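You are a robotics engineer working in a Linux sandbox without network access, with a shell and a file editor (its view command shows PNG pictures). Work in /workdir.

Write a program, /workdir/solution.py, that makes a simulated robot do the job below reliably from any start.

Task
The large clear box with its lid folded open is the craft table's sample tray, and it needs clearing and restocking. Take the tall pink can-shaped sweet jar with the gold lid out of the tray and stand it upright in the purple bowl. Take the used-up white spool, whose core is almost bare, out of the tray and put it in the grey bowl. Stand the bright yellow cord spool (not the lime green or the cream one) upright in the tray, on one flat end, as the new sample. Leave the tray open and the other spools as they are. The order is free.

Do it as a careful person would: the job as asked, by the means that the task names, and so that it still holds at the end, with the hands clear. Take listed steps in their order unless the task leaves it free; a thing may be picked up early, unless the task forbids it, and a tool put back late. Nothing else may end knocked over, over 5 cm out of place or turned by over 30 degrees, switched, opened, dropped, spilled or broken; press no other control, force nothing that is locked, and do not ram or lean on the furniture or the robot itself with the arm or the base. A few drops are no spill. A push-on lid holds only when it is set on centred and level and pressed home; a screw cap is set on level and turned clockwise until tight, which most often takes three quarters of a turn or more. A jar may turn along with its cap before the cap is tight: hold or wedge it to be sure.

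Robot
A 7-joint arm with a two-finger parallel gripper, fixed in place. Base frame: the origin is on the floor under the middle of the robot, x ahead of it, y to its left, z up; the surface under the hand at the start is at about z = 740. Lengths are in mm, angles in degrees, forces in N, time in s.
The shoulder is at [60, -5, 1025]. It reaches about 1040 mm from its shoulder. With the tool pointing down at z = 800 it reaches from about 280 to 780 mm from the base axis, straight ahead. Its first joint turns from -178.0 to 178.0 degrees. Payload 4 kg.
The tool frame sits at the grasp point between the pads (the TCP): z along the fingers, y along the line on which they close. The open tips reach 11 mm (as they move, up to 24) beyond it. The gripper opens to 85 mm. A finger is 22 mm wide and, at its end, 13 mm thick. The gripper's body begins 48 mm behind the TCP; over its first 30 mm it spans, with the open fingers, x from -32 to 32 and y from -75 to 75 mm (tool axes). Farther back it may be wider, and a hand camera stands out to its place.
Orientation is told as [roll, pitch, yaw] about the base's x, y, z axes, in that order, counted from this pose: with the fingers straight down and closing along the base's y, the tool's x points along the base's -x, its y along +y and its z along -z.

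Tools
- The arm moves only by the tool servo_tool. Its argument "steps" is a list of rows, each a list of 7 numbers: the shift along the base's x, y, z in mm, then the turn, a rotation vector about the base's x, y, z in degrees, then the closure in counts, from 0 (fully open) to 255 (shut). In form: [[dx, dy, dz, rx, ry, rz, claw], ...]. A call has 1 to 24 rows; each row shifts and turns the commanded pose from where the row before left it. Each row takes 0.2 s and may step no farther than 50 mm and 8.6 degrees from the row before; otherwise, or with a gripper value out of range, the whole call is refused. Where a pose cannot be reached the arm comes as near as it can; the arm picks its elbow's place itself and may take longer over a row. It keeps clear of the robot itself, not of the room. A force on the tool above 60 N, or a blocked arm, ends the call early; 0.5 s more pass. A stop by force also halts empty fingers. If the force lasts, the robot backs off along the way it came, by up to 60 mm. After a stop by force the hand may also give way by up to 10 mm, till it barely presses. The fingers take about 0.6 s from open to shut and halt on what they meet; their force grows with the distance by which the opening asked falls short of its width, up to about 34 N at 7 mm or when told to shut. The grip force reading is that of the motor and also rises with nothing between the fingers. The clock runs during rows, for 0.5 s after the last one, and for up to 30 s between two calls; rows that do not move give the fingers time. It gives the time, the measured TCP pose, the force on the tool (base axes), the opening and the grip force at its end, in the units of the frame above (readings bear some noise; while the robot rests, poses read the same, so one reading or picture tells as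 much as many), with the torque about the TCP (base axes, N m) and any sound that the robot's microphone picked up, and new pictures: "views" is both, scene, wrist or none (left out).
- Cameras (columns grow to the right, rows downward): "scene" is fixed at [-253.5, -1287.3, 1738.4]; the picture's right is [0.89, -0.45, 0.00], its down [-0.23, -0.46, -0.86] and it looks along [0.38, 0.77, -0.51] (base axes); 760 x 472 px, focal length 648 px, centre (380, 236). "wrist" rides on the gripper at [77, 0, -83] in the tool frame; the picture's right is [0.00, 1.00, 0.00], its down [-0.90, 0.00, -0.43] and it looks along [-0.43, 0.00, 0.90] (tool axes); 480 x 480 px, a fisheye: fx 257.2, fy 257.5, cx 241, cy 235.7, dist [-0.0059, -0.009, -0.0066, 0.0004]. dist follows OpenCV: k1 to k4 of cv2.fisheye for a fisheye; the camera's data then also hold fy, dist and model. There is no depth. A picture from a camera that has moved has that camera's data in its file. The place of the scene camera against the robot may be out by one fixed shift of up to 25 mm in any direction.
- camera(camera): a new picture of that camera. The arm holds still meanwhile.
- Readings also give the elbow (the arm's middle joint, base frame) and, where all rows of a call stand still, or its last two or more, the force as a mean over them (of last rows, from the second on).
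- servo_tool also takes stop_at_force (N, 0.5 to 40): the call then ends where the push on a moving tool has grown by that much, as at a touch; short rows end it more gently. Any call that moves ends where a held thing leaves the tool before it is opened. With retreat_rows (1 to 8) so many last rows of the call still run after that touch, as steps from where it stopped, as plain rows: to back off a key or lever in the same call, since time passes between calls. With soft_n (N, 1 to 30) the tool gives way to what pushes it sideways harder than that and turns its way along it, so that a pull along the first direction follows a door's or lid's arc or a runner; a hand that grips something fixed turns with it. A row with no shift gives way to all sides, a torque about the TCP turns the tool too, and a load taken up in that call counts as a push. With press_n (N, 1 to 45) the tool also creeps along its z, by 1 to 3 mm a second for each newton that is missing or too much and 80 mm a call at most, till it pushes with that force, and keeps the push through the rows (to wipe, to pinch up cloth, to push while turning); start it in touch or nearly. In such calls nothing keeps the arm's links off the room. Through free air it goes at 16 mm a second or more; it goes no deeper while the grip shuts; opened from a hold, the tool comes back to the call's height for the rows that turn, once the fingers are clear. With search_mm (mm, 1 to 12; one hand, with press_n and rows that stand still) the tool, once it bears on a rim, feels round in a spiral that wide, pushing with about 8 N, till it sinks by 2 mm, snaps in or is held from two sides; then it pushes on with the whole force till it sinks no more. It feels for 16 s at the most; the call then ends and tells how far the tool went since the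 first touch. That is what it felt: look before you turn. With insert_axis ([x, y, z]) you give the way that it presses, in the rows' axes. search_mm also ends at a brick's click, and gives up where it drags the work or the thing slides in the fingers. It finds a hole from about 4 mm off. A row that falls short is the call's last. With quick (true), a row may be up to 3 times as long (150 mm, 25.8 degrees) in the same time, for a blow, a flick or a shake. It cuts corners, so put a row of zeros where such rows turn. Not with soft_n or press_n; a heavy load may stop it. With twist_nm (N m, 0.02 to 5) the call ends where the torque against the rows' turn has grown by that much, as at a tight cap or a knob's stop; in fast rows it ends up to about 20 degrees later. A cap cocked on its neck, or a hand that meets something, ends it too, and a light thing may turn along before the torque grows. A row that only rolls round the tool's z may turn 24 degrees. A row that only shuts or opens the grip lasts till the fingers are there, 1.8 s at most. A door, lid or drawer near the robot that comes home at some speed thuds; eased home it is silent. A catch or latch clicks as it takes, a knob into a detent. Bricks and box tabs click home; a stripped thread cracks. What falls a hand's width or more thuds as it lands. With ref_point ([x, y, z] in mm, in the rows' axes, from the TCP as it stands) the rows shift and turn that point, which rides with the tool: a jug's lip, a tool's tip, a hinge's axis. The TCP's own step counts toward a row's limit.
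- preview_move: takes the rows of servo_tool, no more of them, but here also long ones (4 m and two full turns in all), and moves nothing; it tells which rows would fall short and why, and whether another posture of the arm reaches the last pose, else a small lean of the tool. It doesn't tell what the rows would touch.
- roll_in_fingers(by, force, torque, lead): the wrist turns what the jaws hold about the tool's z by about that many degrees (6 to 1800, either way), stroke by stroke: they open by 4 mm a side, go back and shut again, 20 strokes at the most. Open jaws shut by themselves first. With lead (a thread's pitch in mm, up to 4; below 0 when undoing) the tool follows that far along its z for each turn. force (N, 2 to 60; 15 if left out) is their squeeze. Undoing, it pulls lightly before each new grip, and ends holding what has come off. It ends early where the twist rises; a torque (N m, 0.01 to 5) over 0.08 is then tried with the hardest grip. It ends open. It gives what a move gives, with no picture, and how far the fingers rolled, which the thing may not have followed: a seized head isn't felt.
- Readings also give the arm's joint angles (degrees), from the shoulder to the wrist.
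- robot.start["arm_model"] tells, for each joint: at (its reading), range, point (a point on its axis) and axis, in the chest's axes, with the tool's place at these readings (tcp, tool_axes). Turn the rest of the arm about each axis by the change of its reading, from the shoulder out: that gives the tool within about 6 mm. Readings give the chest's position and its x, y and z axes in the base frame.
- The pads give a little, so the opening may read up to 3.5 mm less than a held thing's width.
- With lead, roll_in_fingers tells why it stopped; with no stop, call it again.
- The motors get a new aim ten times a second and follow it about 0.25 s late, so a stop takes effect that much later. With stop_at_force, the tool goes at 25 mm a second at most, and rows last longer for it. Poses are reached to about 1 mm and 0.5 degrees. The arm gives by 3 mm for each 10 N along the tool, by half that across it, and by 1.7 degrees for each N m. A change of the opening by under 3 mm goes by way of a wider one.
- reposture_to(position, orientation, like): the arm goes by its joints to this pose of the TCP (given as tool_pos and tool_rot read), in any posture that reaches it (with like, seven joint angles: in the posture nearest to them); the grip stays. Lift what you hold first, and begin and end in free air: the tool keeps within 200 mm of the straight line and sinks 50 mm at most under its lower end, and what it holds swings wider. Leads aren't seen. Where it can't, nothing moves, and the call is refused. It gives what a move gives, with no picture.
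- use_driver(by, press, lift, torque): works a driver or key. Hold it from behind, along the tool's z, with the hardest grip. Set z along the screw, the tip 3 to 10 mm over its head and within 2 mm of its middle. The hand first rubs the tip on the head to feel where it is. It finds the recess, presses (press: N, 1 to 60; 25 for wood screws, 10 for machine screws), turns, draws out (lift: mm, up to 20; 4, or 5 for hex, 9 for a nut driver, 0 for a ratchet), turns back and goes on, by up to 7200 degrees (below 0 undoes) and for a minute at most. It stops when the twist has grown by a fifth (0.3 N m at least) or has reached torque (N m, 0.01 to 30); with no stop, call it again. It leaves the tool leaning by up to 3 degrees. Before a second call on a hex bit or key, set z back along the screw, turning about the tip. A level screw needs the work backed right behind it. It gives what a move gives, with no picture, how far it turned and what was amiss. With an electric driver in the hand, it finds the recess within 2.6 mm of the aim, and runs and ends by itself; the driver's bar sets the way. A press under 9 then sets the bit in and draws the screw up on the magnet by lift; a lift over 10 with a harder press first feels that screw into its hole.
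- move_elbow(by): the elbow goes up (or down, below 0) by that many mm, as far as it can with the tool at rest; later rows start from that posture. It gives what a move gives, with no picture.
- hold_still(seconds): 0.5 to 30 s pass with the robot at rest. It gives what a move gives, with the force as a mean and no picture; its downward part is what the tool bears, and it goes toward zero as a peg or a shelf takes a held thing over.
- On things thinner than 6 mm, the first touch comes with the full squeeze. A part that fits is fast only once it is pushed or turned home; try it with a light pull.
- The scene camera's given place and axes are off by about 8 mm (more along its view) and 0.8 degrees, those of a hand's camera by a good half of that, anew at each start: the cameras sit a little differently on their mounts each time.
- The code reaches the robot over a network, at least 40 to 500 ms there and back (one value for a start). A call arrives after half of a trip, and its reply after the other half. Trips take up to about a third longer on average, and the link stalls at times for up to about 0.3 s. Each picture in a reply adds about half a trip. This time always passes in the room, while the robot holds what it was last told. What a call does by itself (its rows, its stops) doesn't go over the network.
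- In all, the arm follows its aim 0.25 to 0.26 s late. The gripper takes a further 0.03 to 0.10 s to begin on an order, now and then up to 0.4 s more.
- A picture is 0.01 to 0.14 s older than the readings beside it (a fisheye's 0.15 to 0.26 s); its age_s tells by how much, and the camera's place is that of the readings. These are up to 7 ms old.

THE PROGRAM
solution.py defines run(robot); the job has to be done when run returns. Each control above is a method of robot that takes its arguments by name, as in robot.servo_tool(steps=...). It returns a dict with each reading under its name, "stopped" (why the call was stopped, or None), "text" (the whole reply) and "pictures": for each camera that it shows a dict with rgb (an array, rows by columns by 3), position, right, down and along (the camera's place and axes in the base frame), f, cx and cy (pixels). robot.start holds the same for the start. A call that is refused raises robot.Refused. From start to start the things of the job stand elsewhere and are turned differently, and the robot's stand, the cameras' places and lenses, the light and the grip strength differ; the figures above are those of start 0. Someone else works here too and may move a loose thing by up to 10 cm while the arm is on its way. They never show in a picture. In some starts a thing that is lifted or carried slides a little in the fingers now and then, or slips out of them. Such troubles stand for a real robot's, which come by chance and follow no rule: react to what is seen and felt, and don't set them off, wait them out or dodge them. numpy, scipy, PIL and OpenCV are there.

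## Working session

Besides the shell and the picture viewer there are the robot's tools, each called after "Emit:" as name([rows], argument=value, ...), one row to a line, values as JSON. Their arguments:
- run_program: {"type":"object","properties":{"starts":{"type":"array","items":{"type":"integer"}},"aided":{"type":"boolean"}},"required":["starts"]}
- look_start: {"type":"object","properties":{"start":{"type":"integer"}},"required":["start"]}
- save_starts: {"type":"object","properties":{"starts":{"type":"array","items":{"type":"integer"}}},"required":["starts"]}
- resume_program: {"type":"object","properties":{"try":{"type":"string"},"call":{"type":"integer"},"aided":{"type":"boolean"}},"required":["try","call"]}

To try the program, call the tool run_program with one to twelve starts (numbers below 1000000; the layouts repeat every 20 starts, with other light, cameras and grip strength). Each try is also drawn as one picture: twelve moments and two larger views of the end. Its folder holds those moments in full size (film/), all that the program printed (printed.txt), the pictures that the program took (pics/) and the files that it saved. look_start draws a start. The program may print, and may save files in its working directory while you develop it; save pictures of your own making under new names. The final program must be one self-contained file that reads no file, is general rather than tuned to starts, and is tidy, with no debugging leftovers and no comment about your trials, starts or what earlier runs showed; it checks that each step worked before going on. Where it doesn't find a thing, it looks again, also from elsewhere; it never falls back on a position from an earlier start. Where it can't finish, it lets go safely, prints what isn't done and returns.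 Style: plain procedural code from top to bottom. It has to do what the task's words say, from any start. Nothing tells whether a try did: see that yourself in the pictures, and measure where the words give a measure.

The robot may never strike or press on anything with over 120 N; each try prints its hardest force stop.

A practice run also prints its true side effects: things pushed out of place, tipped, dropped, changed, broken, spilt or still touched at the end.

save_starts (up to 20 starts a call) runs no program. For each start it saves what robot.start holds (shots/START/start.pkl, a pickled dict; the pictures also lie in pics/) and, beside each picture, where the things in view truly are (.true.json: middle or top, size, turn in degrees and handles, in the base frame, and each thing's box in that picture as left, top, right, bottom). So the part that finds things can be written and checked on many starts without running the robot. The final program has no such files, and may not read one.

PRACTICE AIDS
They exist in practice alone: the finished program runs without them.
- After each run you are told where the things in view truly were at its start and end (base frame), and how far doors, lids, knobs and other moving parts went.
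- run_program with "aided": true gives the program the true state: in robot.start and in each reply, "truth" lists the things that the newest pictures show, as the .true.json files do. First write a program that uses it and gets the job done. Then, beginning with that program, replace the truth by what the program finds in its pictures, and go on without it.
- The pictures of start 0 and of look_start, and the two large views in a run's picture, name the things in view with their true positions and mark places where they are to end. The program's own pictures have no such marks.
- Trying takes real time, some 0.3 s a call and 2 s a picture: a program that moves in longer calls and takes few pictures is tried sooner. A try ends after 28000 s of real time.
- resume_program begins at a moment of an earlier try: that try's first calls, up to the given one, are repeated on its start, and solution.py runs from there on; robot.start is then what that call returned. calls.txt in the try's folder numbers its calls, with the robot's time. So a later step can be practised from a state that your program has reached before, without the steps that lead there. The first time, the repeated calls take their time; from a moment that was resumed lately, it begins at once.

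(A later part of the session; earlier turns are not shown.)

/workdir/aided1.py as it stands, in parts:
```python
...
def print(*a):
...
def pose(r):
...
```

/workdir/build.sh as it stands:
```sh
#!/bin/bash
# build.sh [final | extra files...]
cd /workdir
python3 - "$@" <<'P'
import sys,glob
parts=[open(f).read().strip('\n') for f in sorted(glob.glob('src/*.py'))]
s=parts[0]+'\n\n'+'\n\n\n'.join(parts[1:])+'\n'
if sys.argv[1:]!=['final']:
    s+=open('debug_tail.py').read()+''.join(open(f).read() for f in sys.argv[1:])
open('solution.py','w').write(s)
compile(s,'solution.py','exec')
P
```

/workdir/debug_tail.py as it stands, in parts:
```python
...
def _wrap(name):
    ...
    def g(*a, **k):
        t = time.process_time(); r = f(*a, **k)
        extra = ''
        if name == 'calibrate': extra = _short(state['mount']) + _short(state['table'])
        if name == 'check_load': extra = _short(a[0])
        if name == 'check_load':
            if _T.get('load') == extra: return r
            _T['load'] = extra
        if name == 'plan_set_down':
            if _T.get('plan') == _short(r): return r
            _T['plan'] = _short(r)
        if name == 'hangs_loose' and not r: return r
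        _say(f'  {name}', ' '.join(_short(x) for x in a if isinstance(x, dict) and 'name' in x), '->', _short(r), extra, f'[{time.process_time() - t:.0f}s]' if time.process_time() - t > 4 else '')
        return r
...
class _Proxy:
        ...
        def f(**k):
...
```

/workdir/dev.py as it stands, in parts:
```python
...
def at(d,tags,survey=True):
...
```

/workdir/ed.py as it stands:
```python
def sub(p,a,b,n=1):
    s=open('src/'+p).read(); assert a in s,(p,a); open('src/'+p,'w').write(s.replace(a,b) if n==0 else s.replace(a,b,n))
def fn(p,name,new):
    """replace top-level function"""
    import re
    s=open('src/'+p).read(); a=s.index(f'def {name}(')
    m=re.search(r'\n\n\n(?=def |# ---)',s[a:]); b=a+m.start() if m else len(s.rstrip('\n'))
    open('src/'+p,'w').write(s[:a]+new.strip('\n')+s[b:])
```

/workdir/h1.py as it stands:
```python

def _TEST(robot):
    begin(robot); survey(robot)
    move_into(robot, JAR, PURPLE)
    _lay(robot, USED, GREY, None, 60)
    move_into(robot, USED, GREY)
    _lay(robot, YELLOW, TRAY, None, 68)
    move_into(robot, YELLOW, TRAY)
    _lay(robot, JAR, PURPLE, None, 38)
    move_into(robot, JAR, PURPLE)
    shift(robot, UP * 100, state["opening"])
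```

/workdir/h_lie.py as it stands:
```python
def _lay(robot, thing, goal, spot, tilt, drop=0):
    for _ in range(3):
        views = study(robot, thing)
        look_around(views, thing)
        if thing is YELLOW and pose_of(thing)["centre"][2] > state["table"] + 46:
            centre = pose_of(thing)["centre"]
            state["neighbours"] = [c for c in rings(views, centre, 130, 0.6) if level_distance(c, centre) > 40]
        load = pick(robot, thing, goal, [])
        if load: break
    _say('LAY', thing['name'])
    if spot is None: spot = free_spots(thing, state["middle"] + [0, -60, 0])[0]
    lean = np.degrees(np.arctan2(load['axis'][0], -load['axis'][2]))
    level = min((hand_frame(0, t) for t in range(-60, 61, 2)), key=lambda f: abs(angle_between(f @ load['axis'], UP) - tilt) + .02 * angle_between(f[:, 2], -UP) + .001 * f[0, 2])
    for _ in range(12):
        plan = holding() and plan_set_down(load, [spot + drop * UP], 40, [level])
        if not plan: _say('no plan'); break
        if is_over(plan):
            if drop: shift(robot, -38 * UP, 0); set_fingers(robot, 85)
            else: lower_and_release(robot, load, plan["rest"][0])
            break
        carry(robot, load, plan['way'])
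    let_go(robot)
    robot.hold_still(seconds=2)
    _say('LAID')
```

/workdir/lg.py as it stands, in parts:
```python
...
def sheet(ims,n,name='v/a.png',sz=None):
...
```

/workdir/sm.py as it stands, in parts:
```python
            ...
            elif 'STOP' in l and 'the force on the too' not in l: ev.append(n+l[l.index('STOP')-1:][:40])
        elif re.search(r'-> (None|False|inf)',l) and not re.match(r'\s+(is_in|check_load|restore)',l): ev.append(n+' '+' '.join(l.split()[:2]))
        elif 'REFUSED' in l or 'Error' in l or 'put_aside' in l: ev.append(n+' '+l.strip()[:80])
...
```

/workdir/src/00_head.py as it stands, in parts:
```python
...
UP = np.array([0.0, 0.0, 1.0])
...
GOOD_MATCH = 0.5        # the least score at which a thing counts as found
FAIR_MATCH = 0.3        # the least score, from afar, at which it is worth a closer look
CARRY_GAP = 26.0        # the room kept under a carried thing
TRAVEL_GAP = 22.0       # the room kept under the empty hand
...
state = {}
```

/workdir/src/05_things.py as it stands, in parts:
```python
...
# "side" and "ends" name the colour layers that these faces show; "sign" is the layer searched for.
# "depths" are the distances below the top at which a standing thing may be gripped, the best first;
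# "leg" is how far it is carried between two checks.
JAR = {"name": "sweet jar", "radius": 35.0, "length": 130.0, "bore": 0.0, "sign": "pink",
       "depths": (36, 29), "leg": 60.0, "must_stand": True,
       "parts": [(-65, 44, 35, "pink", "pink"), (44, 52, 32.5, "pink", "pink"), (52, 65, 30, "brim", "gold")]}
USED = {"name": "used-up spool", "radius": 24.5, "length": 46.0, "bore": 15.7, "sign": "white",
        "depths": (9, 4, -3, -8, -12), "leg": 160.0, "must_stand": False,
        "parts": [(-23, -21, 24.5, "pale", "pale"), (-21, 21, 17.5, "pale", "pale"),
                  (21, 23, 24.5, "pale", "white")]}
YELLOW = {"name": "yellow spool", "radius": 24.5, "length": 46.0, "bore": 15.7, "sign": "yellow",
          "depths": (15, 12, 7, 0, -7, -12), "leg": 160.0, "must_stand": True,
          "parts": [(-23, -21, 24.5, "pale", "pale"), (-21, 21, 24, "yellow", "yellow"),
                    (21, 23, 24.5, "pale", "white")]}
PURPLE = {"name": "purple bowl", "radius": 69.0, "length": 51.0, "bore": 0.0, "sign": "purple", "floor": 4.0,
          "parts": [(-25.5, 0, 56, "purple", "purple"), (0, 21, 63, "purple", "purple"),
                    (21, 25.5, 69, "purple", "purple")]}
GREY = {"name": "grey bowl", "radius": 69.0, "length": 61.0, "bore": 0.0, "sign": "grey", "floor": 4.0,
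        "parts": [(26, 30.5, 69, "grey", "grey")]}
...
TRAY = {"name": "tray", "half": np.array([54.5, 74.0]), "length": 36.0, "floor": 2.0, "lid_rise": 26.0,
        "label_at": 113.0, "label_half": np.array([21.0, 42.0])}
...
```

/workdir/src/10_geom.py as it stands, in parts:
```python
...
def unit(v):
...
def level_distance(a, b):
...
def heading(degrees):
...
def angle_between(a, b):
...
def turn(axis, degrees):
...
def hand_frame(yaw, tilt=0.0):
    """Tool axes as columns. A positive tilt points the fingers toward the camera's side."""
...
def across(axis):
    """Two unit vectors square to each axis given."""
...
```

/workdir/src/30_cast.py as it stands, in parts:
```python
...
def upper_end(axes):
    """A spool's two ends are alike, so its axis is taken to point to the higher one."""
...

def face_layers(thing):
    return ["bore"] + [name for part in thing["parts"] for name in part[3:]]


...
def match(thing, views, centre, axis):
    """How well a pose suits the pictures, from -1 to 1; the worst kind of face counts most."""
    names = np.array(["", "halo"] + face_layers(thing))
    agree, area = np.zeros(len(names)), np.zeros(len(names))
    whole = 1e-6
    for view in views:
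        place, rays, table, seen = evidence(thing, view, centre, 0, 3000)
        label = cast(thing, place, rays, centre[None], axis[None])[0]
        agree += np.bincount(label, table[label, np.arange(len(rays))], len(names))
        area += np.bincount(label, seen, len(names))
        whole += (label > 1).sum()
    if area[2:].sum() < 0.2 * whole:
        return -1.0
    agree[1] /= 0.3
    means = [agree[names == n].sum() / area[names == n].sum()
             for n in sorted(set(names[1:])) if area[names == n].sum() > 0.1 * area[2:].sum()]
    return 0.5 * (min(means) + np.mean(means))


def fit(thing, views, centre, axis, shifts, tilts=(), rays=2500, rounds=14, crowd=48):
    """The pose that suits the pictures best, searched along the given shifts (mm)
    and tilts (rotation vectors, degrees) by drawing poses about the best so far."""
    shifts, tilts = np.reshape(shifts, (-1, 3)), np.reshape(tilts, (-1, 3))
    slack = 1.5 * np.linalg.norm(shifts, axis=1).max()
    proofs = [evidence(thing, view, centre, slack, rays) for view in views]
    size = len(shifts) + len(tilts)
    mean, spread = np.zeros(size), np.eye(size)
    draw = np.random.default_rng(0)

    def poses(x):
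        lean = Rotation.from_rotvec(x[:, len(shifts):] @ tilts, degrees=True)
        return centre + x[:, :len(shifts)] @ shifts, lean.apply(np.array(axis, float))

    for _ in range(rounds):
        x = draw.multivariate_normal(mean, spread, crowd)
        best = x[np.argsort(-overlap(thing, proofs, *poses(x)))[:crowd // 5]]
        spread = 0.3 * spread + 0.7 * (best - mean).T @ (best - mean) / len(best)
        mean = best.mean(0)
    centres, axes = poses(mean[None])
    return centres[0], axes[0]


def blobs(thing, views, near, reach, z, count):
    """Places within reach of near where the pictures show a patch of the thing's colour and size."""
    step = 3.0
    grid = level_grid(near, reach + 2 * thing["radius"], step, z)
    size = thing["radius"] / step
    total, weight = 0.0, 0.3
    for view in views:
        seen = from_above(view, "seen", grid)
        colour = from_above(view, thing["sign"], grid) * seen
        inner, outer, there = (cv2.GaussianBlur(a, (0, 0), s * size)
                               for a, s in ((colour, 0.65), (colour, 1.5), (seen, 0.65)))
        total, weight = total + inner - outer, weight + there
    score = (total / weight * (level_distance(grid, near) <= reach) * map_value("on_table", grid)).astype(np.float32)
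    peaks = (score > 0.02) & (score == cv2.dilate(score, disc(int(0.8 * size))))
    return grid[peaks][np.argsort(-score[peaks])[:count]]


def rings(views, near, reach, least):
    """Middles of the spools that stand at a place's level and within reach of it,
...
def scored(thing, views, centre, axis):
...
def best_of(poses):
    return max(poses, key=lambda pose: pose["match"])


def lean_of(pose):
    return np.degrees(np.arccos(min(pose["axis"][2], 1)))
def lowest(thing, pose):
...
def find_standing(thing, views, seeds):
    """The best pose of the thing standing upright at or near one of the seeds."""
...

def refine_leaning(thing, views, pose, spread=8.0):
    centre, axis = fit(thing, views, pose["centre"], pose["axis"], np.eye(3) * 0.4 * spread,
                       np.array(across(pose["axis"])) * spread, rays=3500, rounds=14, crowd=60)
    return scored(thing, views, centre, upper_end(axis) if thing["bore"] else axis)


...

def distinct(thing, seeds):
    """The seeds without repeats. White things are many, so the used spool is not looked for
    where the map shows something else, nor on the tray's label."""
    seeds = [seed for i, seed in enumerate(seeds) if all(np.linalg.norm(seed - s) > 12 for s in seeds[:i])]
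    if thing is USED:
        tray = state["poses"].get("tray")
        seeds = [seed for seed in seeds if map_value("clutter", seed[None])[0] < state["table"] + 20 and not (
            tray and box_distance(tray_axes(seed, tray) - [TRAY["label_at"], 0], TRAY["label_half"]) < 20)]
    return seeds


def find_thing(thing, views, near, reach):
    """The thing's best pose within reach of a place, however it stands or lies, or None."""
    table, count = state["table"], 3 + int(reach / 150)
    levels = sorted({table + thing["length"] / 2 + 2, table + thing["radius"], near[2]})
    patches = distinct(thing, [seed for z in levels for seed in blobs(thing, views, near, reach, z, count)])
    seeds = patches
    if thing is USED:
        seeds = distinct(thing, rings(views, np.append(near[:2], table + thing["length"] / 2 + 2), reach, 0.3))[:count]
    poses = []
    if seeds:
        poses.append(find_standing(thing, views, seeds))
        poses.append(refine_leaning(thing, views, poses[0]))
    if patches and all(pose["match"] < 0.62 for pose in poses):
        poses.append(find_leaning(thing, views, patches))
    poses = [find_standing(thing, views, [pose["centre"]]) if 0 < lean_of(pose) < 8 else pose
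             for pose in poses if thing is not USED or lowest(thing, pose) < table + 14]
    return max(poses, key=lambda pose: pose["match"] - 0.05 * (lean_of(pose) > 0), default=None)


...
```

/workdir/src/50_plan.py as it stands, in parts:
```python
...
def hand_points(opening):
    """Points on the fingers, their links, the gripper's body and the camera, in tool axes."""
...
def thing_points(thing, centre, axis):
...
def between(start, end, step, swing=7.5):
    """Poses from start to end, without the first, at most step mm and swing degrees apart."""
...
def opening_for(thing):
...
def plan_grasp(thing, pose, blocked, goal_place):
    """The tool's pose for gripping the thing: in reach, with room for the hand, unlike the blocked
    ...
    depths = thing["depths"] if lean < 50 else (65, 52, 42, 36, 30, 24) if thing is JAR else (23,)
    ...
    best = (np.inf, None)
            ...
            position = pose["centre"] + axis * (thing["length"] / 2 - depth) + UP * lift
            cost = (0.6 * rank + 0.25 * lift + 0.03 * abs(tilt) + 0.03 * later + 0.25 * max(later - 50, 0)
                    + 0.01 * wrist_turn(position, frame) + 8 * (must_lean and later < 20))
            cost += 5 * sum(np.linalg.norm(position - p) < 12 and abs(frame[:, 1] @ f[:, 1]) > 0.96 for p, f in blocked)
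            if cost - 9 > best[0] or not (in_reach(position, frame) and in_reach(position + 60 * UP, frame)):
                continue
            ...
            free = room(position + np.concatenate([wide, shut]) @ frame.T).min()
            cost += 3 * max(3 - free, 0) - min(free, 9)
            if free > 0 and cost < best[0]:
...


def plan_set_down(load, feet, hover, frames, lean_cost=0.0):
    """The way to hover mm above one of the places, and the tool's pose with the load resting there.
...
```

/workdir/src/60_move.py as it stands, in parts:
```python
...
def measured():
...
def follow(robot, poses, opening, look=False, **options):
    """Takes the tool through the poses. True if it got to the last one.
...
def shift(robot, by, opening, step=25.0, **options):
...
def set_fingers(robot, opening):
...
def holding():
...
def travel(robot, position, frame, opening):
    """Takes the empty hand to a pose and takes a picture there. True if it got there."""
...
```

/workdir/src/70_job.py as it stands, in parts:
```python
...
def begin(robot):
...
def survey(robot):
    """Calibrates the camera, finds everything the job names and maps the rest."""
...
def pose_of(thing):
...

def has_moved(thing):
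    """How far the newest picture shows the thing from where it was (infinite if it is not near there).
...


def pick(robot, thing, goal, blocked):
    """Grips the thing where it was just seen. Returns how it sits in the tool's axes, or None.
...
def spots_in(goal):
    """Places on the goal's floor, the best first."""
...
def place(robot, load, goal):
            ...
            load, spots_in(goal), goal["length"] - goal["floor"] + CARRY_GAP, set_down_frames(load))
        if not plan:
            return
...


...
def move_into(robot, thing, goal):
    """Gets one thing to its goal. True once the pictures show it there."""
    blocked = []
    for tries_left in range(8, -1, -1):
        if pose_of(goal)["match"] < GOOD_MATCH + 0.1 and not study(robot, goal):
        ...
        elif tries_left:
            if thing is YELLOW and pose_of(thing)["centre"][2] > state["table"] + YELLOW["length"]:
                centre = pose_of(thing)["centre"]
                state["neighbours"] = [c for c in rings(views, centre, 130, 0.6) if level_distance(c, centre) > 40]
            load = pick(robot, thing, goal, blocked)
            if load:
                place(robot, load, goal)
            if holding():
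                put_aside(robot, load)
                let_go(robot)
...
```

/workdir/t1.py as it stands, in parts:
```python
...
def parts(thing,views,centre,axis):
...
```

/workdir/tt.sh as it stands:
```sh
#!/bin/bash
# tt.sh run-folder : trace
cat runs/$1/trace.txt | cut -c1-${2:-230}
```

View /workdir/v/a.png

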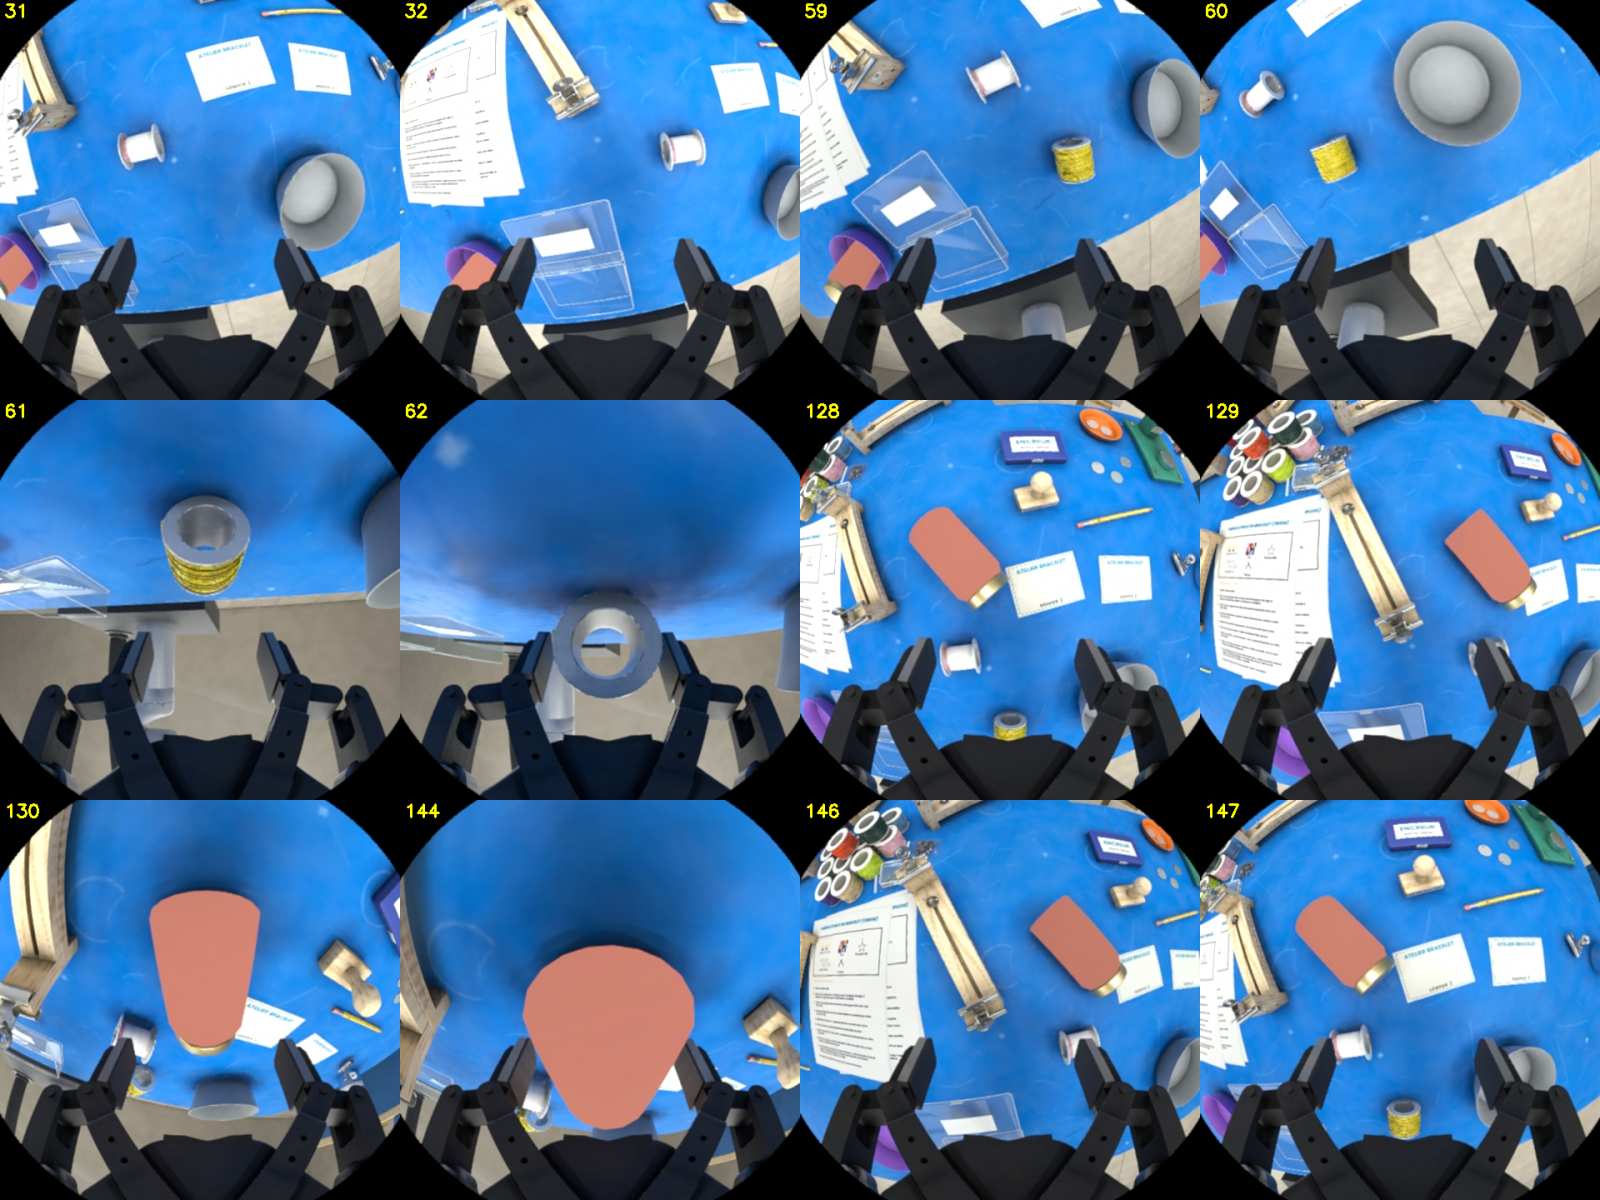

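```bash
cd /workdir && python3 - <<'E'
from ed import *
sub('05_things.py','''                  (21, 23, 24.5, "pale", "white")]}
YELLOW''','''                  (21, 23, 24.5, "pale", "white")],
        "fallen": [(-23, -21, 24.5, "pale", "pale"), (-21, 21, 17.5, "white", "white"),
                   (21, 23, 24.5, "pale", "pale")]}
YELLOW''')
sub('05_things.py','''                    (21, 23, 24.5, "pale", "white")]}
PURPLE''','''                    (21, 23, 24.5, "pale", "white")],
          "fallen": [(-23, -21, 24.5, "pale", "pale"), (-21, 21, 24, "yellow", "yellow"),
                     (21, 23, 24.5, "pale", "pale")]}
PURPLE''')
sub('05_things.py','''# "depths" are''','''# "fallen" stands in for "parts" when the thing lies on its side, where the light falls on it otherwise.
# "depths" are''')
sub('30_cast.py','''def face_layers(thing):''','''def as_lit(thing, axis):
    return dict(thing, parts=thing["fallen"]) if "fallen" in thing and abs(axis[2]) < 0.5 else thing


def face_layers(thing):''')
sub('30_cast.py','''    names = np.array(["", "halo"] + face_layers(thing))
''','''    thing = as_lit(thing, axis)
    names = np.array(["", "halo"] + face_layers(thing))
''')
sub('30_cast.py','area[names == n].sum() > 0.1 * area[2:].sum()]','area[names == n].sum() > 0.06 * area[2:].sum()]')
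sub('30_cast.py','''    shifts, tilts = np.reshape(shifts, (-1, 3)), np.reshape(tilts, (-1, 3))
''','''    thing, shifts, tilts = as_lit(thing, axis), np.reshape(shifts, (-1, 3)), np.reshape(tilts, (-1, 3))
''')
sub('30_cast.py','total + inner - outer, weight','total + inner - outer * (2 if thing is USED else 1), weight')
s=open('src/30_cast.py').read()
i=s.index('def refine_leaning'); j=s.index('def distinct')
s=s[:i]+'''def find_lying(thing, views, seeds):
    """The best pose of the thing lying flat on the table at or near one of the seeds."""
    level, z = np.eye(3)[:2], state["table"] + thing["radius"]
    rough = [scored(thing, views, *fit(thing, views, np.append(seed[:2], z), heading(way), level * 0.4 * thing["radius"],
                                       UP * 20, rays=700, rounds=7, crowd=30))
             for seed in seeds for way in range(0, 180 if thing["bore"] else 360, 60)]
    rough = best_of(rough)
    return best_of(scored(thing, views, *fit(thing, views, rough["centre"], end * rough["axis"], level * 6, UP * 5,
                                             rays=4000, rounds=12)) for end in (1, -1))


def refine_leaning(thing, views, pose):
    centre, axis = fit(thing, views, pose["centre"], pose["axis"], np.eye(3) * 3.2,
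                       np.array(across(pose["axis"])) * 8, rays=3500, rounds=14, crowd=60)
    return scored(thing, views, centre, upper_end(axis) if thing["bore"] else axis)


def find_leaning(thing, views, seeds):
    """The best poses of the thing leaning at or near one of the seeds."""
    axes = [turn(heading(way), lean) @ UP for lean in (35, 75) for way in range(0, 360, 45)]
    rough = [scored(thing, views, *fit(thing, views, seed, axis, np.eye(3) * 0.35 * thing["radius"],
                                       np.array(across(axis)) * 15, rays=700, rounds=7, crowd=35))
             for seed in seeds for axis in axes]
    rough = sorted((pose for pose in rough if may_rest(thing, pose, 25)), key=lambda pose: -pose["match"])
    return [refine_leaning(thing, views, pose) for pose in rough[:3]]


def may_rest(thing, pose, slack):
    """Whether a pose keeps out of the table. The used spool's must also touch it."""
    rise = lowest(thing, pose) - state["table"]
    return -slack < rise and (rise < slack or thing is not USED)


'''+s[j:]
open('src/30_cast.py','w').write(s)
fn('30_cast.py','find_thing','''def find_thing(thing, views, near, reach):
    """The thing's best pose within reach of a place, or None. It is tried standing, then lying,
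    then leaning, until one of these suits the pictures well."""
    table, count = state["table"], 3 + int(reach / 150)
    foot = np.append(near[:2], table + thing["length"] / 2 + 2)
    levels = sorted({foot[2], table + thing["radius"], near[2]})
    patches = distinct(thing, [seed for z in levels for seed in blobs(thing, views, near, reach, z, count)])
    seeds = distinct(thing, rings(views, foot, reach, 0.3))[:count] if thing is USED else patches
    resting = [find_standing(thing, views, seeds)] if seeds else []
    if patches and all(pose["match"] < 0.75 for pose in resting):
        resting.append(find_lying(thing, views, patches))
    leaning = [refine_leaning(thing, views, pose) for pose in resting]
    if all(pose["match"] < 0.7 for pose in resting + leaning):
        leaning += find_leaning(thing, views, patches[:4])
    resting += [find_standing(thing, views, [pose["centre"]]) for pose in leaning[1:] if lean_of(pose) < 8]
    poses = resting + [dict(pose, match=pose["match"] - 0.05) for pose in leaning if lean_of(pose) > 8]
    return best_of(pose for pose in poses if may_rest(thing, pose, 12))
''')
sub('30_cast.py','''key=lambda pose: pose["match"])


def lean_of''','''key=lambda pose: pose["match"], default=None)


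def lean_of''')
E
sed -i 's/e=p\[.centre.\]-c; lean/p=p or dict(centre=c*0,axis=UP,match=-1)\n            e=p["centre"]-c; lean/' reg.py
time python3 reg.py 009
```

```text
009_start0 #7 used-up [320.  17. 765.] t0 err [1.6 0.4 6.5] lean 0 m 0.42
009_start0 #129 used-up [ 521. -122.  765.] t90 err [-2.5 -0.2  2.3] lean 90 m 0.43
sealed fruit drop jar 9 bad 0 median match 0.85 med abs err [0.6 0.5 2.8]
used-up cord spool 8 bad 2 median match 0.66 med abs err [2.8 0.4 2.3]
cord spool 10 bad 0 median match 0.68 med abs err [0.3 0.2 2.3]
kit bowl 3 bad 0 median match 0.68 med abs err [0.3 0.2 3.3]
real	2m35.717s
user	2m33.123s
sys	0m2.177s
```

```bash
cd /workdir && python3 - <<'E'
from ed import *
sub('30_cast.py','for pose in leaning[1:] if lean_of(pose) < 8]','for pose in leaning if lean_of(pose) < 8]')
fn('70_job.py','has_moved','''def has_moved(thing, trusted):
    """Whether the newest picture shows the thing away from where it was. If it is about there, its pose
    is brought up to date. A picture that does not show it at all counts only against an untrusted pose."""
    views, was = [state["view"]], pose_of(thing)
    now = scored(thing, views, *fit(thing, views, was["centre"], was["axis"], np.eye(3)[:2] * 4, rays=6000, rounds=10))
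    if now["match"] < GOOD_MATCH - 0.1:
        return not trusted
    state["poses"][thing["name"]] = now
    return level_distance(now["centre"], was["centre"]) > 7
''')
fn('70_job.py','pick','''def pick(robot, thing, goal, blocked, trusted):
    """Grips the thing where it was just seen. Returns how it sits in the tool's axes, or None.
    A pose that the hand could not get to is added to blocked."""
    pose = pose_of(thing)
    grasp = plan_grasp(thing, pose, blocked, pose_of(goal)["centre"])
    if not grasp:
        return None
    (position, frame), opening = grasp["pose"], opening_for(thing)
    top = thing_points(thing, pose["centre"], pose["axis"])[:, 2].max()
    hover = np.append(position[:2], top + TRAVEL_GAP - (hand_points(opening) @ frame.T)[:, 2].min())
    if not travel(robot, hover, frame, opening):
        blocked.append((position, frame))
        return None
    if has_moved(thing, trusted):
        return None
    position = position + pose_of(thing)["centre"] - pose["centre"]
    above = (np.append(position[:2], hover[2] - 8), frame)
    if not follow(robot, [above] + between(above, (position, frame), 5.0), opening, look=True, stop_at_force=5):
        blocked.append((position, frame))
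    elif not has_moved(thing, trusted):
        set_fingers(robot, 0)
        widths, gap = [2 * part[2] for part in thing["parts"]], state["reading"]["finger_gap"]
        if min(widths) - 5 < gap < max(widths) + 4:
            position, frame = measured()
            centre = frame.T @ (pose_of(thing)["centre"] - position) * [1, 0, 1]
            return {"thing": thing, "centre": centre, "axis": unit(frame.T @ grasp["axis"] * [1, 0, 1]),
                    "first_centre": centre, "first_gap": gap}
        set_fingers(robot, opening)
    shift(robot, UP * (hover[2] - state["aim"][0][2]), opening)
    return None
''')
sub('70_job.py','''    blocked = []
    for tries_left''','''    blocked, earlier = [], []
    for tries_left''')
sub('70_job.py','''            if thing is YELLOW and pose_of(thing)["centre"][2] > state["table"] + YELLOW["length"]:
                centre = pose_of(thing)["centre"]
                state["neighbours"] = [c for c in rings(views, centre, 130, 0.6) if level_distance(c, centre) > 40]
            load = pick(robot, thing, goal, blocked)
''','''            centre = pose_of(thing)["centre"]
            if thing is YELLOW and centre[2] > state["table"] + YELLOW["length"]:
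                state["neighbours"] = [c for c in rings(views, centre, 130, 0.6) if level_distance(c, centre) > 40]
            # A place where the thing has now been found twice running is trusted.
            load = pick(robot, thing, goal, blocked, any(level_distance(c, centre) < 4 for c in earlier[-1:]))
            earlier.append(centre)
''')
E
sed -i 's/load = pick(robot, thing, goal, \[\])/load = pick(robot, thing, goal, [], False)/' h_lie.py
sed -i "s/if name == 'hangs_loose' and not r: return r/if name in ('hangs_loose', 'has_moved') and not r: return r/" debug_tail.py
sed -i "s/re.search(r'-> (None|False|inf)',l) and/(re.search(r'-> (None|False|inf)',l) or 'has_moved' in l or 'hangs_loose' in l) and/" sm.py
./build.sh h_lie.py h1.py && echo ok
```

```text
ok
```

Emit:
run_program(starts=[6], aided=true)

```text
start 6: the program ran to its end; ended at 458 s after 118 calls; force stops 0; side effects: none; picture: runs/010_start6/film.png
truly, at the start (base frame, mm): sealed fruit drop jar middle [320.0, 43.0, 807.0], turned -90.0 degrees; kit bowl middle [271.0, 233.0, 765.0], turned 102.0 degrees; used-up cord spool middle [320.0, -33.0, 765.0], turned -90.0 degrees; slop bowl middle [299.0, -223.0, 770.0], turned -16.0 degrees; cord spool middle [882.0, 115.0, 808.0], turned -90.0 degrees; card box middle [320.0, 10.0, 758.0], turned -90.0 degrees; workshop card middle [600.0, -310.0, 740.0], turned -85.0 degrees; workshop card middle [585.0, -450.0, 740.0], turned -97.0 degrees; second jig outer clip lever middle [595.0, -60.0, 829.0], turned to -2.0 degrees (shut -2.0, open 24.0); card box lid middle [431.0, 10.0, 783.0], turned to 170.0 degrees (shut 0.0, open 170.0); letter clip middle [612.0, -55.0, 839.0], turned 15.0 degrees
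truly, at the end (base frame, mm): sealed fruit drop jar middle [270.0, 230.0, 809.0], turned -82.0 degrees; kit bowl middle [271.0, 233.0, 765.0], turned 103.0 degrees; used-up cord spool middle [298.0, -224.0, 767.0], turned -99.0 degrees; slop bowl middle [299.0, -223.0, 770.0], turned -16.0 degrees; cord spool middle [320.0, 11.0, 765.0], turned 77.0 degrees; card box middle [320.0, 10.0, 758.0], turned -90.0 degrees; card box lid middle [432.0, 10.0, 783.0], turned to 170.0 degrees (shut 0.0, open 170.0); second jig outer clip lever middle [595.0, -60.0, 829.0], turned to -2.0 degrees (shut -2.0, open 24.0); letter clip middle [612.0, -55.0, 839.0], turned 15.0 degrees; first jig outer clip lever middle [641.0, 390.0, 829.0], turned to -2.0 degrees (shut -2.0, open 24.0); letter clip middle [656.0, 380.0, 839.0], turned -34.0 degrees
truly, parts that move: second jig outer clip lever turns from -2 (shut) to 24 (open) degrees: -2 at the start, -2 to -2 on the way, -2 at the end; card box lid turns from 0 (shut) to 170 (open) degrees: 170 at the start, 170 to 170 on the way, 170 at the end; second jig sliding post slides from 0 (shut) to 140 (open) mm: 0 at the start, 0 to 0 on the way, 0 at the end; second jig inner clip lever turns from -2 (shut) to 24 (open) degrees: -2 at the start, -2 to -2 on the way, -2 at the end; second jig wing nut turns from 0 (shut) to 180 (open) degrees: 0 at the start, 0 to 0 on the way, 0 at the end; first jig outer clip lever turns from -2 (shut) to 24 (open) degrees: -2 at the start, -2 to -2 on the way, -2 at the end; first jig sliding post slides from 0 (shut) to 140 (open) mm: 0 at the start, 0 to 0 on the way, 0 at the end; first jig inner clip lever turns from -2 (shut) to 24 (open) degrees: -2 at the start, -2 to -2 on the way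, -2 at the end
```

```bash
cd /workdir && ./tt.sh 010_start6 170 | grep -v '^#[0-9]* ' | sed -n '/LAY/,$p' | cut -c1-130 | grep -v 'plan_set_down' | head -120
```

```text
LAY used-up spool
  free_spots used-up -> ([500,-170,742],[700,-180,742],[570,-170,742],[460,-230,742])  
no plan
LAID
#29P  294,-120,936 0,0,173 g85   
#30P  316,59,937 0,0,173 g85   
  find used-up -> {[320,-34,766] UP 0.90}  
  find tray -> {0.00 1.91 [320,9,760]}  
  find grey -> {[299,-223,772] UP 0.89}  
  is_in used-up grey -> False  
  plan_grasp used-up -> {([320,-34,801],rpy[0, 0, 90]) UP}  
#31P  319,-33,829 0,0,90 g65   
#32P  319,-32,800 0,0,90 g65   
  pick used-up grey -> {[0,0,34] [0.0,-0.0,-1.0]}  
#34P  319,-33,861 0,0,90 g48    |used-up 319,-34,827 t1
#35P  304,-169,886 0,0,90 g48    |used-up 303,-170,852 t1
  find grey -> {[299,-223,772] UP 0.92}  
#36P  298,-223,886 0,0,90 g48    |used-up 298,-225,852 t1
  find grey -> {[298,-223,772] UP 0.92}  
#40P  349,-148,937 0,0,137 g85   
#41P  226,-278,937 0,0,137 g85   
  find used-up -> {[298,-224,769] UP 0.91}  
  find grey -> {[298,-224,772] UP 0.96}  
  is_in used-up grey -> True  
  move_into used-up grey -> True  [14s]
#43P  730,5,937 0,36,-172 g85   
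#44P  705,181,938 0,36,-172 g85   
  find yellow -> {[880,114,810] UP 0.85}  
  plan_grasp yellow -> {([880,114,821],rpy[0, 24, 180]) UP}  
#45P  881,116,876 0,24,-180 g65   
#46P  882,115,821 0,24,-180 g65   
  has_moved yellow -> True  
  pick yellow tray -> None  
#49P  731,3,936 0,36,-172 g85   
#50P  706,183,937 0,36,-172 g85   
  find yellow -> {[881,114,810] UP 0.84}  
  plan_grasp yellow -> {([881,114,821],rpy[0, 24, 180]) UP}  
#51P  881,115,876 0,24,-180 g65   
#52P  881,116,821 0,24,-180 g65   
  pick yellow tray -> {[-5,0,10] [0.41,-0.0,-0.91]}  
LAY yellow spool
  free_spots yellow -> ([500,-170,742],[700,-180,742],[570,-170,742],[460,-230,742])  
no plan
LAID
#58P  704,180,937 0,36,-172 g85   
#59P  730,3,935 0,36,-172 g85   
  find yellow -> {[880,116,811] UP 0.84}  
  is_in yellow tray -> False  
  plan_grasp yellow -> {([880,116,822],rpy[0, 24, 180]) UP}  
#60P  881,116,876 0,24,180 g65   
#61P  881,115,821 0,24,180 g65   
  has_moved yellow -> True  
  pick yellow tray -> None  
#64P  705,181,938 0,36,-172 g85   
#65P  730,2,938 0,36,-172 g85   
  find yellow -> {[880,116,811] UP 0.85}  
  is_in yellow tray -> False  
  plan_grasp yellow -> {([880,116,822],rpy[0, 24, 180]) UP}  
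#66P  879,116,877 0,24,-180 g65   
#67P  881,116,821 0,24,-180 g65   
  pick yellow tray -> {[-5,0,9] [0.41,0.0,-0.91]}  
#69P  881,115,846 0,24,-180 g49    |cord 882,115,833 t0
#70P  732,89,894 0,24,-138 g49    |cord 733,89,881 t0
#71P  598,63,862 0,24,-102 g49    |cord 598,64,849 t0
#72P  452,34,864 0,24,-60 g49    |cord 452,34,851 t0
  find tray -> {0.00 1.69 [322,9,760]}  
#73P  321,8,837 0,24,-20 g49    |cord 320,8,824 t0
  find tray -> {0.00 1.92 [321,10,760]}  
#77P  303,98,937 0,0,-178 g85   
#78P  309,-82,938 0,0,-178 g85   
  find yellow -> {[320,10,767] UP 0.87}  
  find tray -> {0.00 1.89 [320,9,760]}  
  is_in yellow tray -> True  
  move_into yellow tray -> True  [22s]
#79P  327,160,939 0,0,-132 g85   
#80P  194,282,938 0,0,-132 g85   
  find sweet -> {[271,232,811] UP 0.83}  
  find purple -> {[271,232,767] UP 0.95}  
  plan_grasp sweet -> {([271,232,840],rpy[0, 0, -132]) UP}  
#81P  270,232,909 0,0,-132 g85   
#82P  269,231,840 0,0,-132 g85   
  pick sweet purple -> {[3,0,29] [-0.0,-0.0,-1.0]}  
LAY sweet jar
  free_spots sweet -> ([500,-170,742],[700,-180,742],[570,-170,742],[460,-230,742])  
#84P  268,231,900 0,0,-132 g69    |jar 270,233,869 t0
  check_load  -> None {[3,0,29] [-0.0,-0.0,-1.0]} 
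#85P  291,187,914 0,4,-132 g69    |jar 294,191,883 t4
#86P  312,146,915 0,7,-132 g69    |jar 316,150,884 t7
#87P  335,106,906 0,11,-131 g69    |jar 340,112,873 t10
  check_load  -> None {[0,0,31] [0.04,0.0,-1.0]} 
#88P  356,63,912 0,15,-131 g68    |jar 362,70,876 t13
  check_load  -> None {[-2,0,34] [0.07,-0.0,-1.0]} 
#89P  379,20,920 0,19,-131 g68    |jar 387,30,885 t16
#90P  400,-21,924 0,22,-131 g68    |jar 410,-10,890 t20
#91P  421,-61,928 0,26,-131 g68    |jar 432,-49,895 t24
#92P  441,-102,926 0,30,-130 g68    |jar 453,-88,895 t27
#93P  460,-139,916 0,33,-130 g68    |jar 474,-123,885 t31
#94P  486,-190,884 0,38,-130 g68    |jar 501,-172,855 t35
LAID
#98P  431,-241,936 0,5,159 g85   
#99P  497,-74,937 0,5,159 g85   
  find sweet -> {[469,-207,777] [-0.63,-0.78,0.0] 0.86}  
  find grey -> {[298,-223,772] UP 0.89}  
  find used-up -> {[299,-224,770] UP 0.85}  
  is_in sweet purple -> False  
  plan_grasp sweet -> {([455,-225,785],rpy[0, 30, -129]) [-0.63,-0.78,0.0]}  
#100P  454,-226,847 0,30,-129 g85   
#101P  457,-225,784 0,30,-129 g85   
  pick sweet purple -> {[18,0,19] [-0.87,0.0,-0.5]}  
#103P  456,-226,842 0,30,-129 g69    |jar 470,-208,832 t90
  check_load  -> None {[18,0,19] [-0.87,0.0,-0.5]} 
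#104P  438,-181,871 0,22,-128 g69    |jar 452,-164,854 t78
#105P  423,-136,897 0,13,-127 g69    |jar 434,-122,875 t65
  check_load  -> None {[8,0,21] [-0.79,-0.0,-0.61]} 
#106P  406,-93,909 0,5,-127 g69    |jar 415,-82,884 t57
#107P  390,-48,908 0,-3,-127 g69    |jar 397,-39,881 t49
#108P  373,-3,909 0,-10,-127 g69    |jar 378,3,881 t41
#109P  356,42,906 0,-18,-127 g69    |jar 359,45,877 t34
#110P  340,86,902 0,-26,-127 g69    |jar 340,86,873 t26
  find purple -> {[262,229,767] UP 0.70}  
```

```bash
cd /workdir && cat > t9.py <<'E'
from t1 import *
o=[]
for d,tag,c in (('010_start6',46,[881,114,810.]),('010_start6',45,[881,114,810.]),('009_start0',48,[881,165,810.])):
    c=np.array(c);V=at(d,[tag]);v=V[0]
    p=scored(YELLOW,V,*fit(YELLOW,V,c,UP,np.eye(3)[:2]*4,rays=6000,rounds=10));print(d,tag,p,parts(YELLOW,V,p['centre'],UP))
    o+=[v['rgb'],(np.dstack([v['yellow'],v['white'],v['seen']*.5])*255).astype(np.uint8)]
sheet(o,4,sz=400)
E
python3 t9.py
```

```text
010_start6 46 {'centre': array([880.68, 114.33, 810.  ]), 'axis': array([0., 0., 1.]), 'match': np.float64(0.3805545128996496)} {'bore': (0.98, 0.4), 'halo': (0.98, 0.42), 'pale': (0.44, 0.01), 'white': (0.08, 0.55), 'yellow': (-0.33, 0.03)}
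010_start6 45 {'centre': array([880.93, 114.11, 810.  ]), 'axis': array([0., 0., 1.]), 'match': np.float64(0.9167965186365082)} {'bore': (0.94, 0.4), 'halo': (1.0, 0.62), 'pale': (0.52, 0.01), 'white': (0.89, 0.57), 'yellow': (-1.0, 0.02)}
009_start0 48 {'centre': array([880.71, 164.72, 810.  ]), 'axis': array([0., 0., 1.]), 'match': np.float64(0.5017174573632875)} {'bore': (0.99, 0.42), 'halo': (1.0, 0.5), 'pale': (1.0, 0.0), 'white': (0.26, 0.58), 'yellow': (0.0, 0.0)}
```

View /workdir/v/a.png

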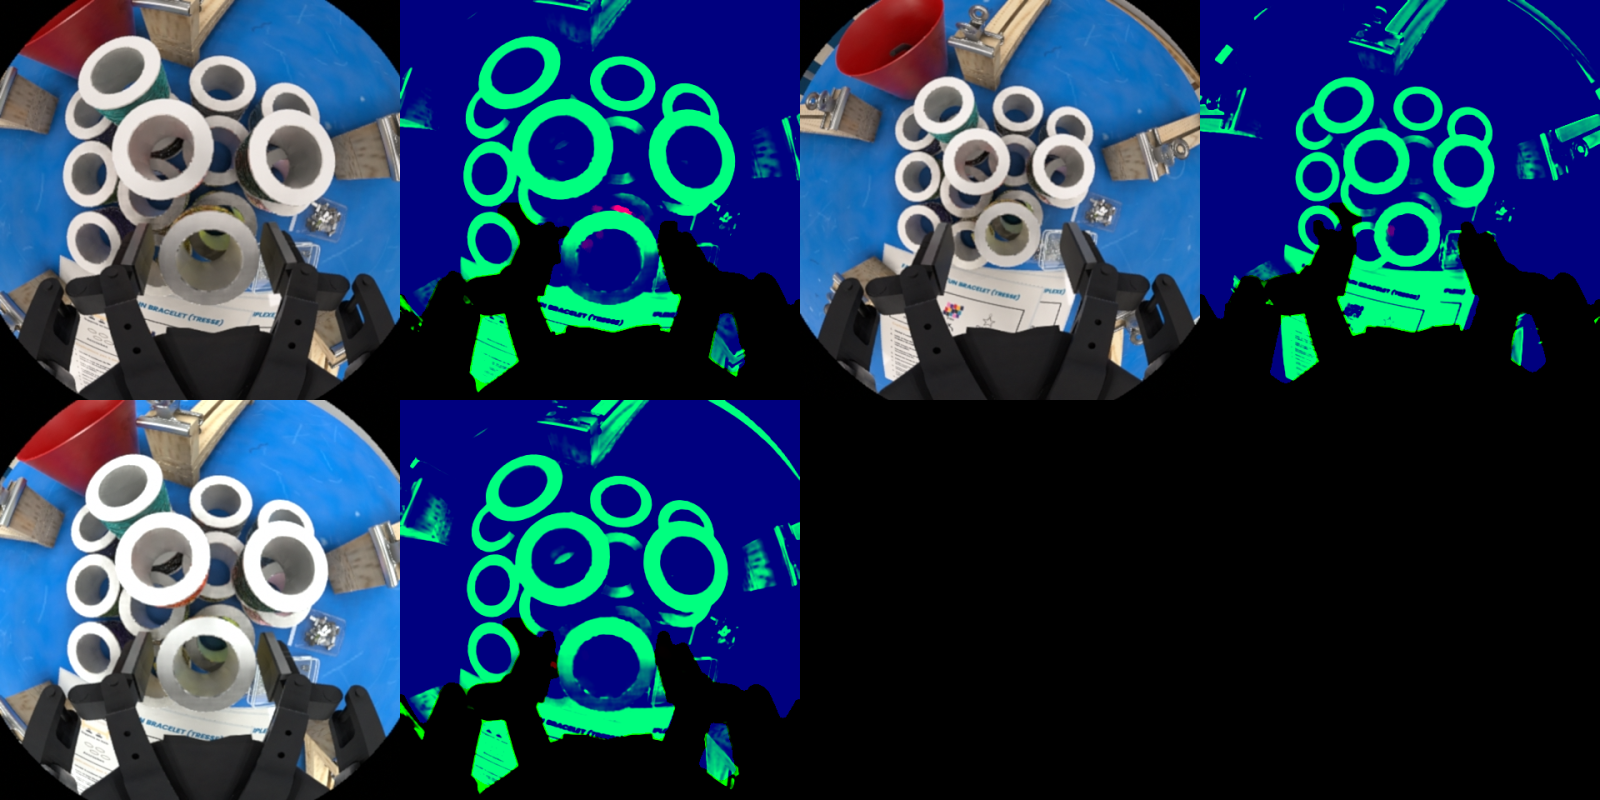

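```bash
cd /workdir && python3 - <<'E'
from ed import *
sub('70_job.py','''    if now["match"] < GOOD_MATCH - 0.1:
        return not trusted''','''    if now["match"] < FAINT_MATCH:
        return not trusted''')
sub('00_head.py','''CARRY_GAP =''','''FAINT_MATCH = 0.15      # the least score at which it is still seen in the hand's shadow
CARRY_GAP =''')
sub('50_plan.py','cost = (0.6 * rank + 0.25 * lift','cost = ((1.1 if lean < 50 else 0.6) * rank + 0.25 * lift')
sub('50_plan.py','if cost - 9 > best[0]','if cost - 7 > best[0]')
sub('50_plan.py','cost += 3 * max(3 - free, 0) - min(free, 9)','cost += 3 * max(3 - free, 0) - min(free, 7)')
E
cat > h1.py <<'E'

def _TEST(robot):
    begin(robot); survey(robot)
    move_into(robot, JAR, PURPLE)
    _lay(robot, USED, GREY, None, 60, 15)
    move_into(robot, USED, GREY)
    _lay(robot, YELLOW, TRAY, None, 64, 15)
    move_into(robot, YELLOW, TRAY)
    _lay(robot, YELLOW, TRAY, spots_in(TRAY)[0], 62, 28)
    move_into(robot, YELLOW, TRAY)
    _lay(robot, USED, GREY, spots_in(GREY)[0], 58, 62)
    move_into(robot, USED, GREY)
    shift(robot, UP * 100, state["opening"])
E
python3 - <<'E'
s=open('/workdir/h_lie.py').read()
i=s.index("    lean = np.degrees"); j=s.index("        if not plan:")
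s=s[:i]+'''    levels = [f for f in (hand_frame(0, t) for t in range(-70, 71, 2)) if abs(angle_between(f @ load['axis'], UP) - tilt) < 1.1]
    levels.sort(key=lambda f: angle_between(f[:, 2], -UP))
    for _ in range(12):
        plan = holding() and plan_set_down(load, [spot + drop * UP], 40, levels)
'''+s[j:]
open('/workdir/h_lie.py','w').write(s)
E
./build.sh h_lie.py h1.py && echo ok
```

```text
ok
```

Emit:
run_program(starts=[7], aided=true)

```text
start 7: the program crashed; ended at 429 s after 103 calls; force stops 0; side effects: spool yellow tipped; picture: runs/011_start7/film.png
truly, at the start (base frame, mm): sealed fruit drop jar middle [320.0, 93.0, 807.0], turned -90.0 degrees; kit bowl middle [389.0, 486.0, 765.0], turned 129.0 degrees; used-up cord spool middle [320.0, 17.0, 765.0], turned -90.0 degrees; slop bowl middle [414.0, -269.0, 770.0], turned 77.0 degrees; cord spool middle [882.0, 165.0, 808.0], turned -90.0 degrees; card box middle [320.0, 60.0, 758.0], turned -90.0 degrees; second jig outer clip lever middle [595.0, -10.0, 829.0], turned to -2.0 degrees (shut -2.0, open 24.0); letter clip middle [612.0, -5.0, 839.0], turned 15.0 degrees; card box lid middle [432.0, 60.0, 783.0], turned to 170.0 degrees (shut 0.0, open 170.0); bracelet jig middle [696.0, 18.0, 784.0], turned 15.0 degrees; second jig inner clip lever middle [781.0, 41.0, 829.0], turned to -2.0 degrees (shut -2.0, open 24.0); complex bracelet instruction sheet middle [670.0, 198.0, 740.0]; simple bracelet instruction sheet middle [670.0, 201.0, 740.0]; second jig sliding post middle [727.0, 27.0, 784.0], slid to 0.0 (shut 0.0, open 140.0); letter clip middle [798.0, 45.0, 839.0], turned 15.0 degrees; braid bracelet instruction sheet middle [673.0, 254.0, 741.0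]
truly, at the end (base frame, mm): sealed fruit drop jar middle [388.0, 486.0, 809.0], turned -90.0 degrees; kit bowl middle [389.0, 486.0, 765.0], turned 129.0 degrees; used-up cord spool middle [414.0, -268.0, 767.0], turned 16.0 degrees; slop bowl middle [414.0, -269.0, 770.0], turned 77.0 degrees; cord spool middle [323.0, 60.0, 765.0], turned -100.0 degrees; card box middle [320.0, 60.0, 758.0], turned -90.0 degrees; card box lid middle [432.0, 60.0, 783.0], turned to 170.0 degrees (shut 0.0, open 170.0); second jig outer clip lever middle [595.0, -10.0, 829.0], turned to -2.0 degrees (shut -2.0, open 24.0); letter clip middle [612.0, -5.0, 839.0], turned 15.0 degrees; bracelet jig middle [696.0, 18.0, 784.0], turned 15.0 degrees; complex bracelet instruction sheet middle [670.0, 198.0, 740.0]; simple bracelet instruction sheet middle [670.0, 201.0, 740.0]; second jig sliding post middle [727.0, 27.0, 784.0], slid to 0.0 (shut 0.0, open 140.0); braid bracelet instruction sheet middle [673.0, 254.0, 741.0]; workshop card middle [600.0, -260.0, 740.0], turned -85.0 degrees
truly, parts that move: second jig outer clip lever turns from -2 (shut) to 24 (open) degrees: -2 at the start, -2 to -2 on the way, -2 at the end; card box lid turns from 0 (shut) to 170 (open) degrees: 170 at the start, 170 to 170 on the way, 170 at the end; second jig inner clip lever turns from -2 (shut) to 24 (open) degrees: -2 at the start, -2 to -2 on the way, -2 at the end; second jig sliding post slides from 0 (shut) to 140 (open) mm: 0 at the start, 0 to 0 on the way, 0 at the end; second jig wing nut turns from 0 (shut) to 180 (open) degrees: 0 at the start, 0 to 0 on the way, 0 at the end; first jig outer clip lever turns from -2 (shut) to 24 (open) degrees: -2 at the start, -2 to -2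 on the way, -2 at the end; first jig sliding post slides from 0 (shut) to 140 (open) mm: 0 at the start, 0 to 0 on the way, 0 at the end; red pliers arm turns from 0 (shut) to 10 (open) degrees: -0 at the start, -0 to -0 on the way, -0 at the end
Traceback (most recent call last):
  File "solution.py", line 1377, in run
    try: (_TEST if '_TEST' in globals() else _run)(_Proxy(robot))
         ~~~~~~~~~~~~~~~~~~~~~~~~~~~~~~~~~~~~~~~~~^^^^^^^^^^^^^^^
  File "solution.py", line 1414, in _TEST
    _lay(robot, YELLOW, TRAY, spots_in(TRAY)[0], 62, 28)
    ~~~~^^^^^^^^^^^^^^^^^^^^^^^^^^^^^^^^^^^^^^^^^^^^^^^^
  File "solution.py", line 1393, in _lay
    levels = [f for f in (hand_frame(0, t) for t in range(-70, 71, 2)) if abs(angle_between(f @ load['axis'], UP) - tilt) < 1.1]
                                                                                                ~~~~^^^^^^^^
TypeError: 'NoneType' object is not subscriptable
```

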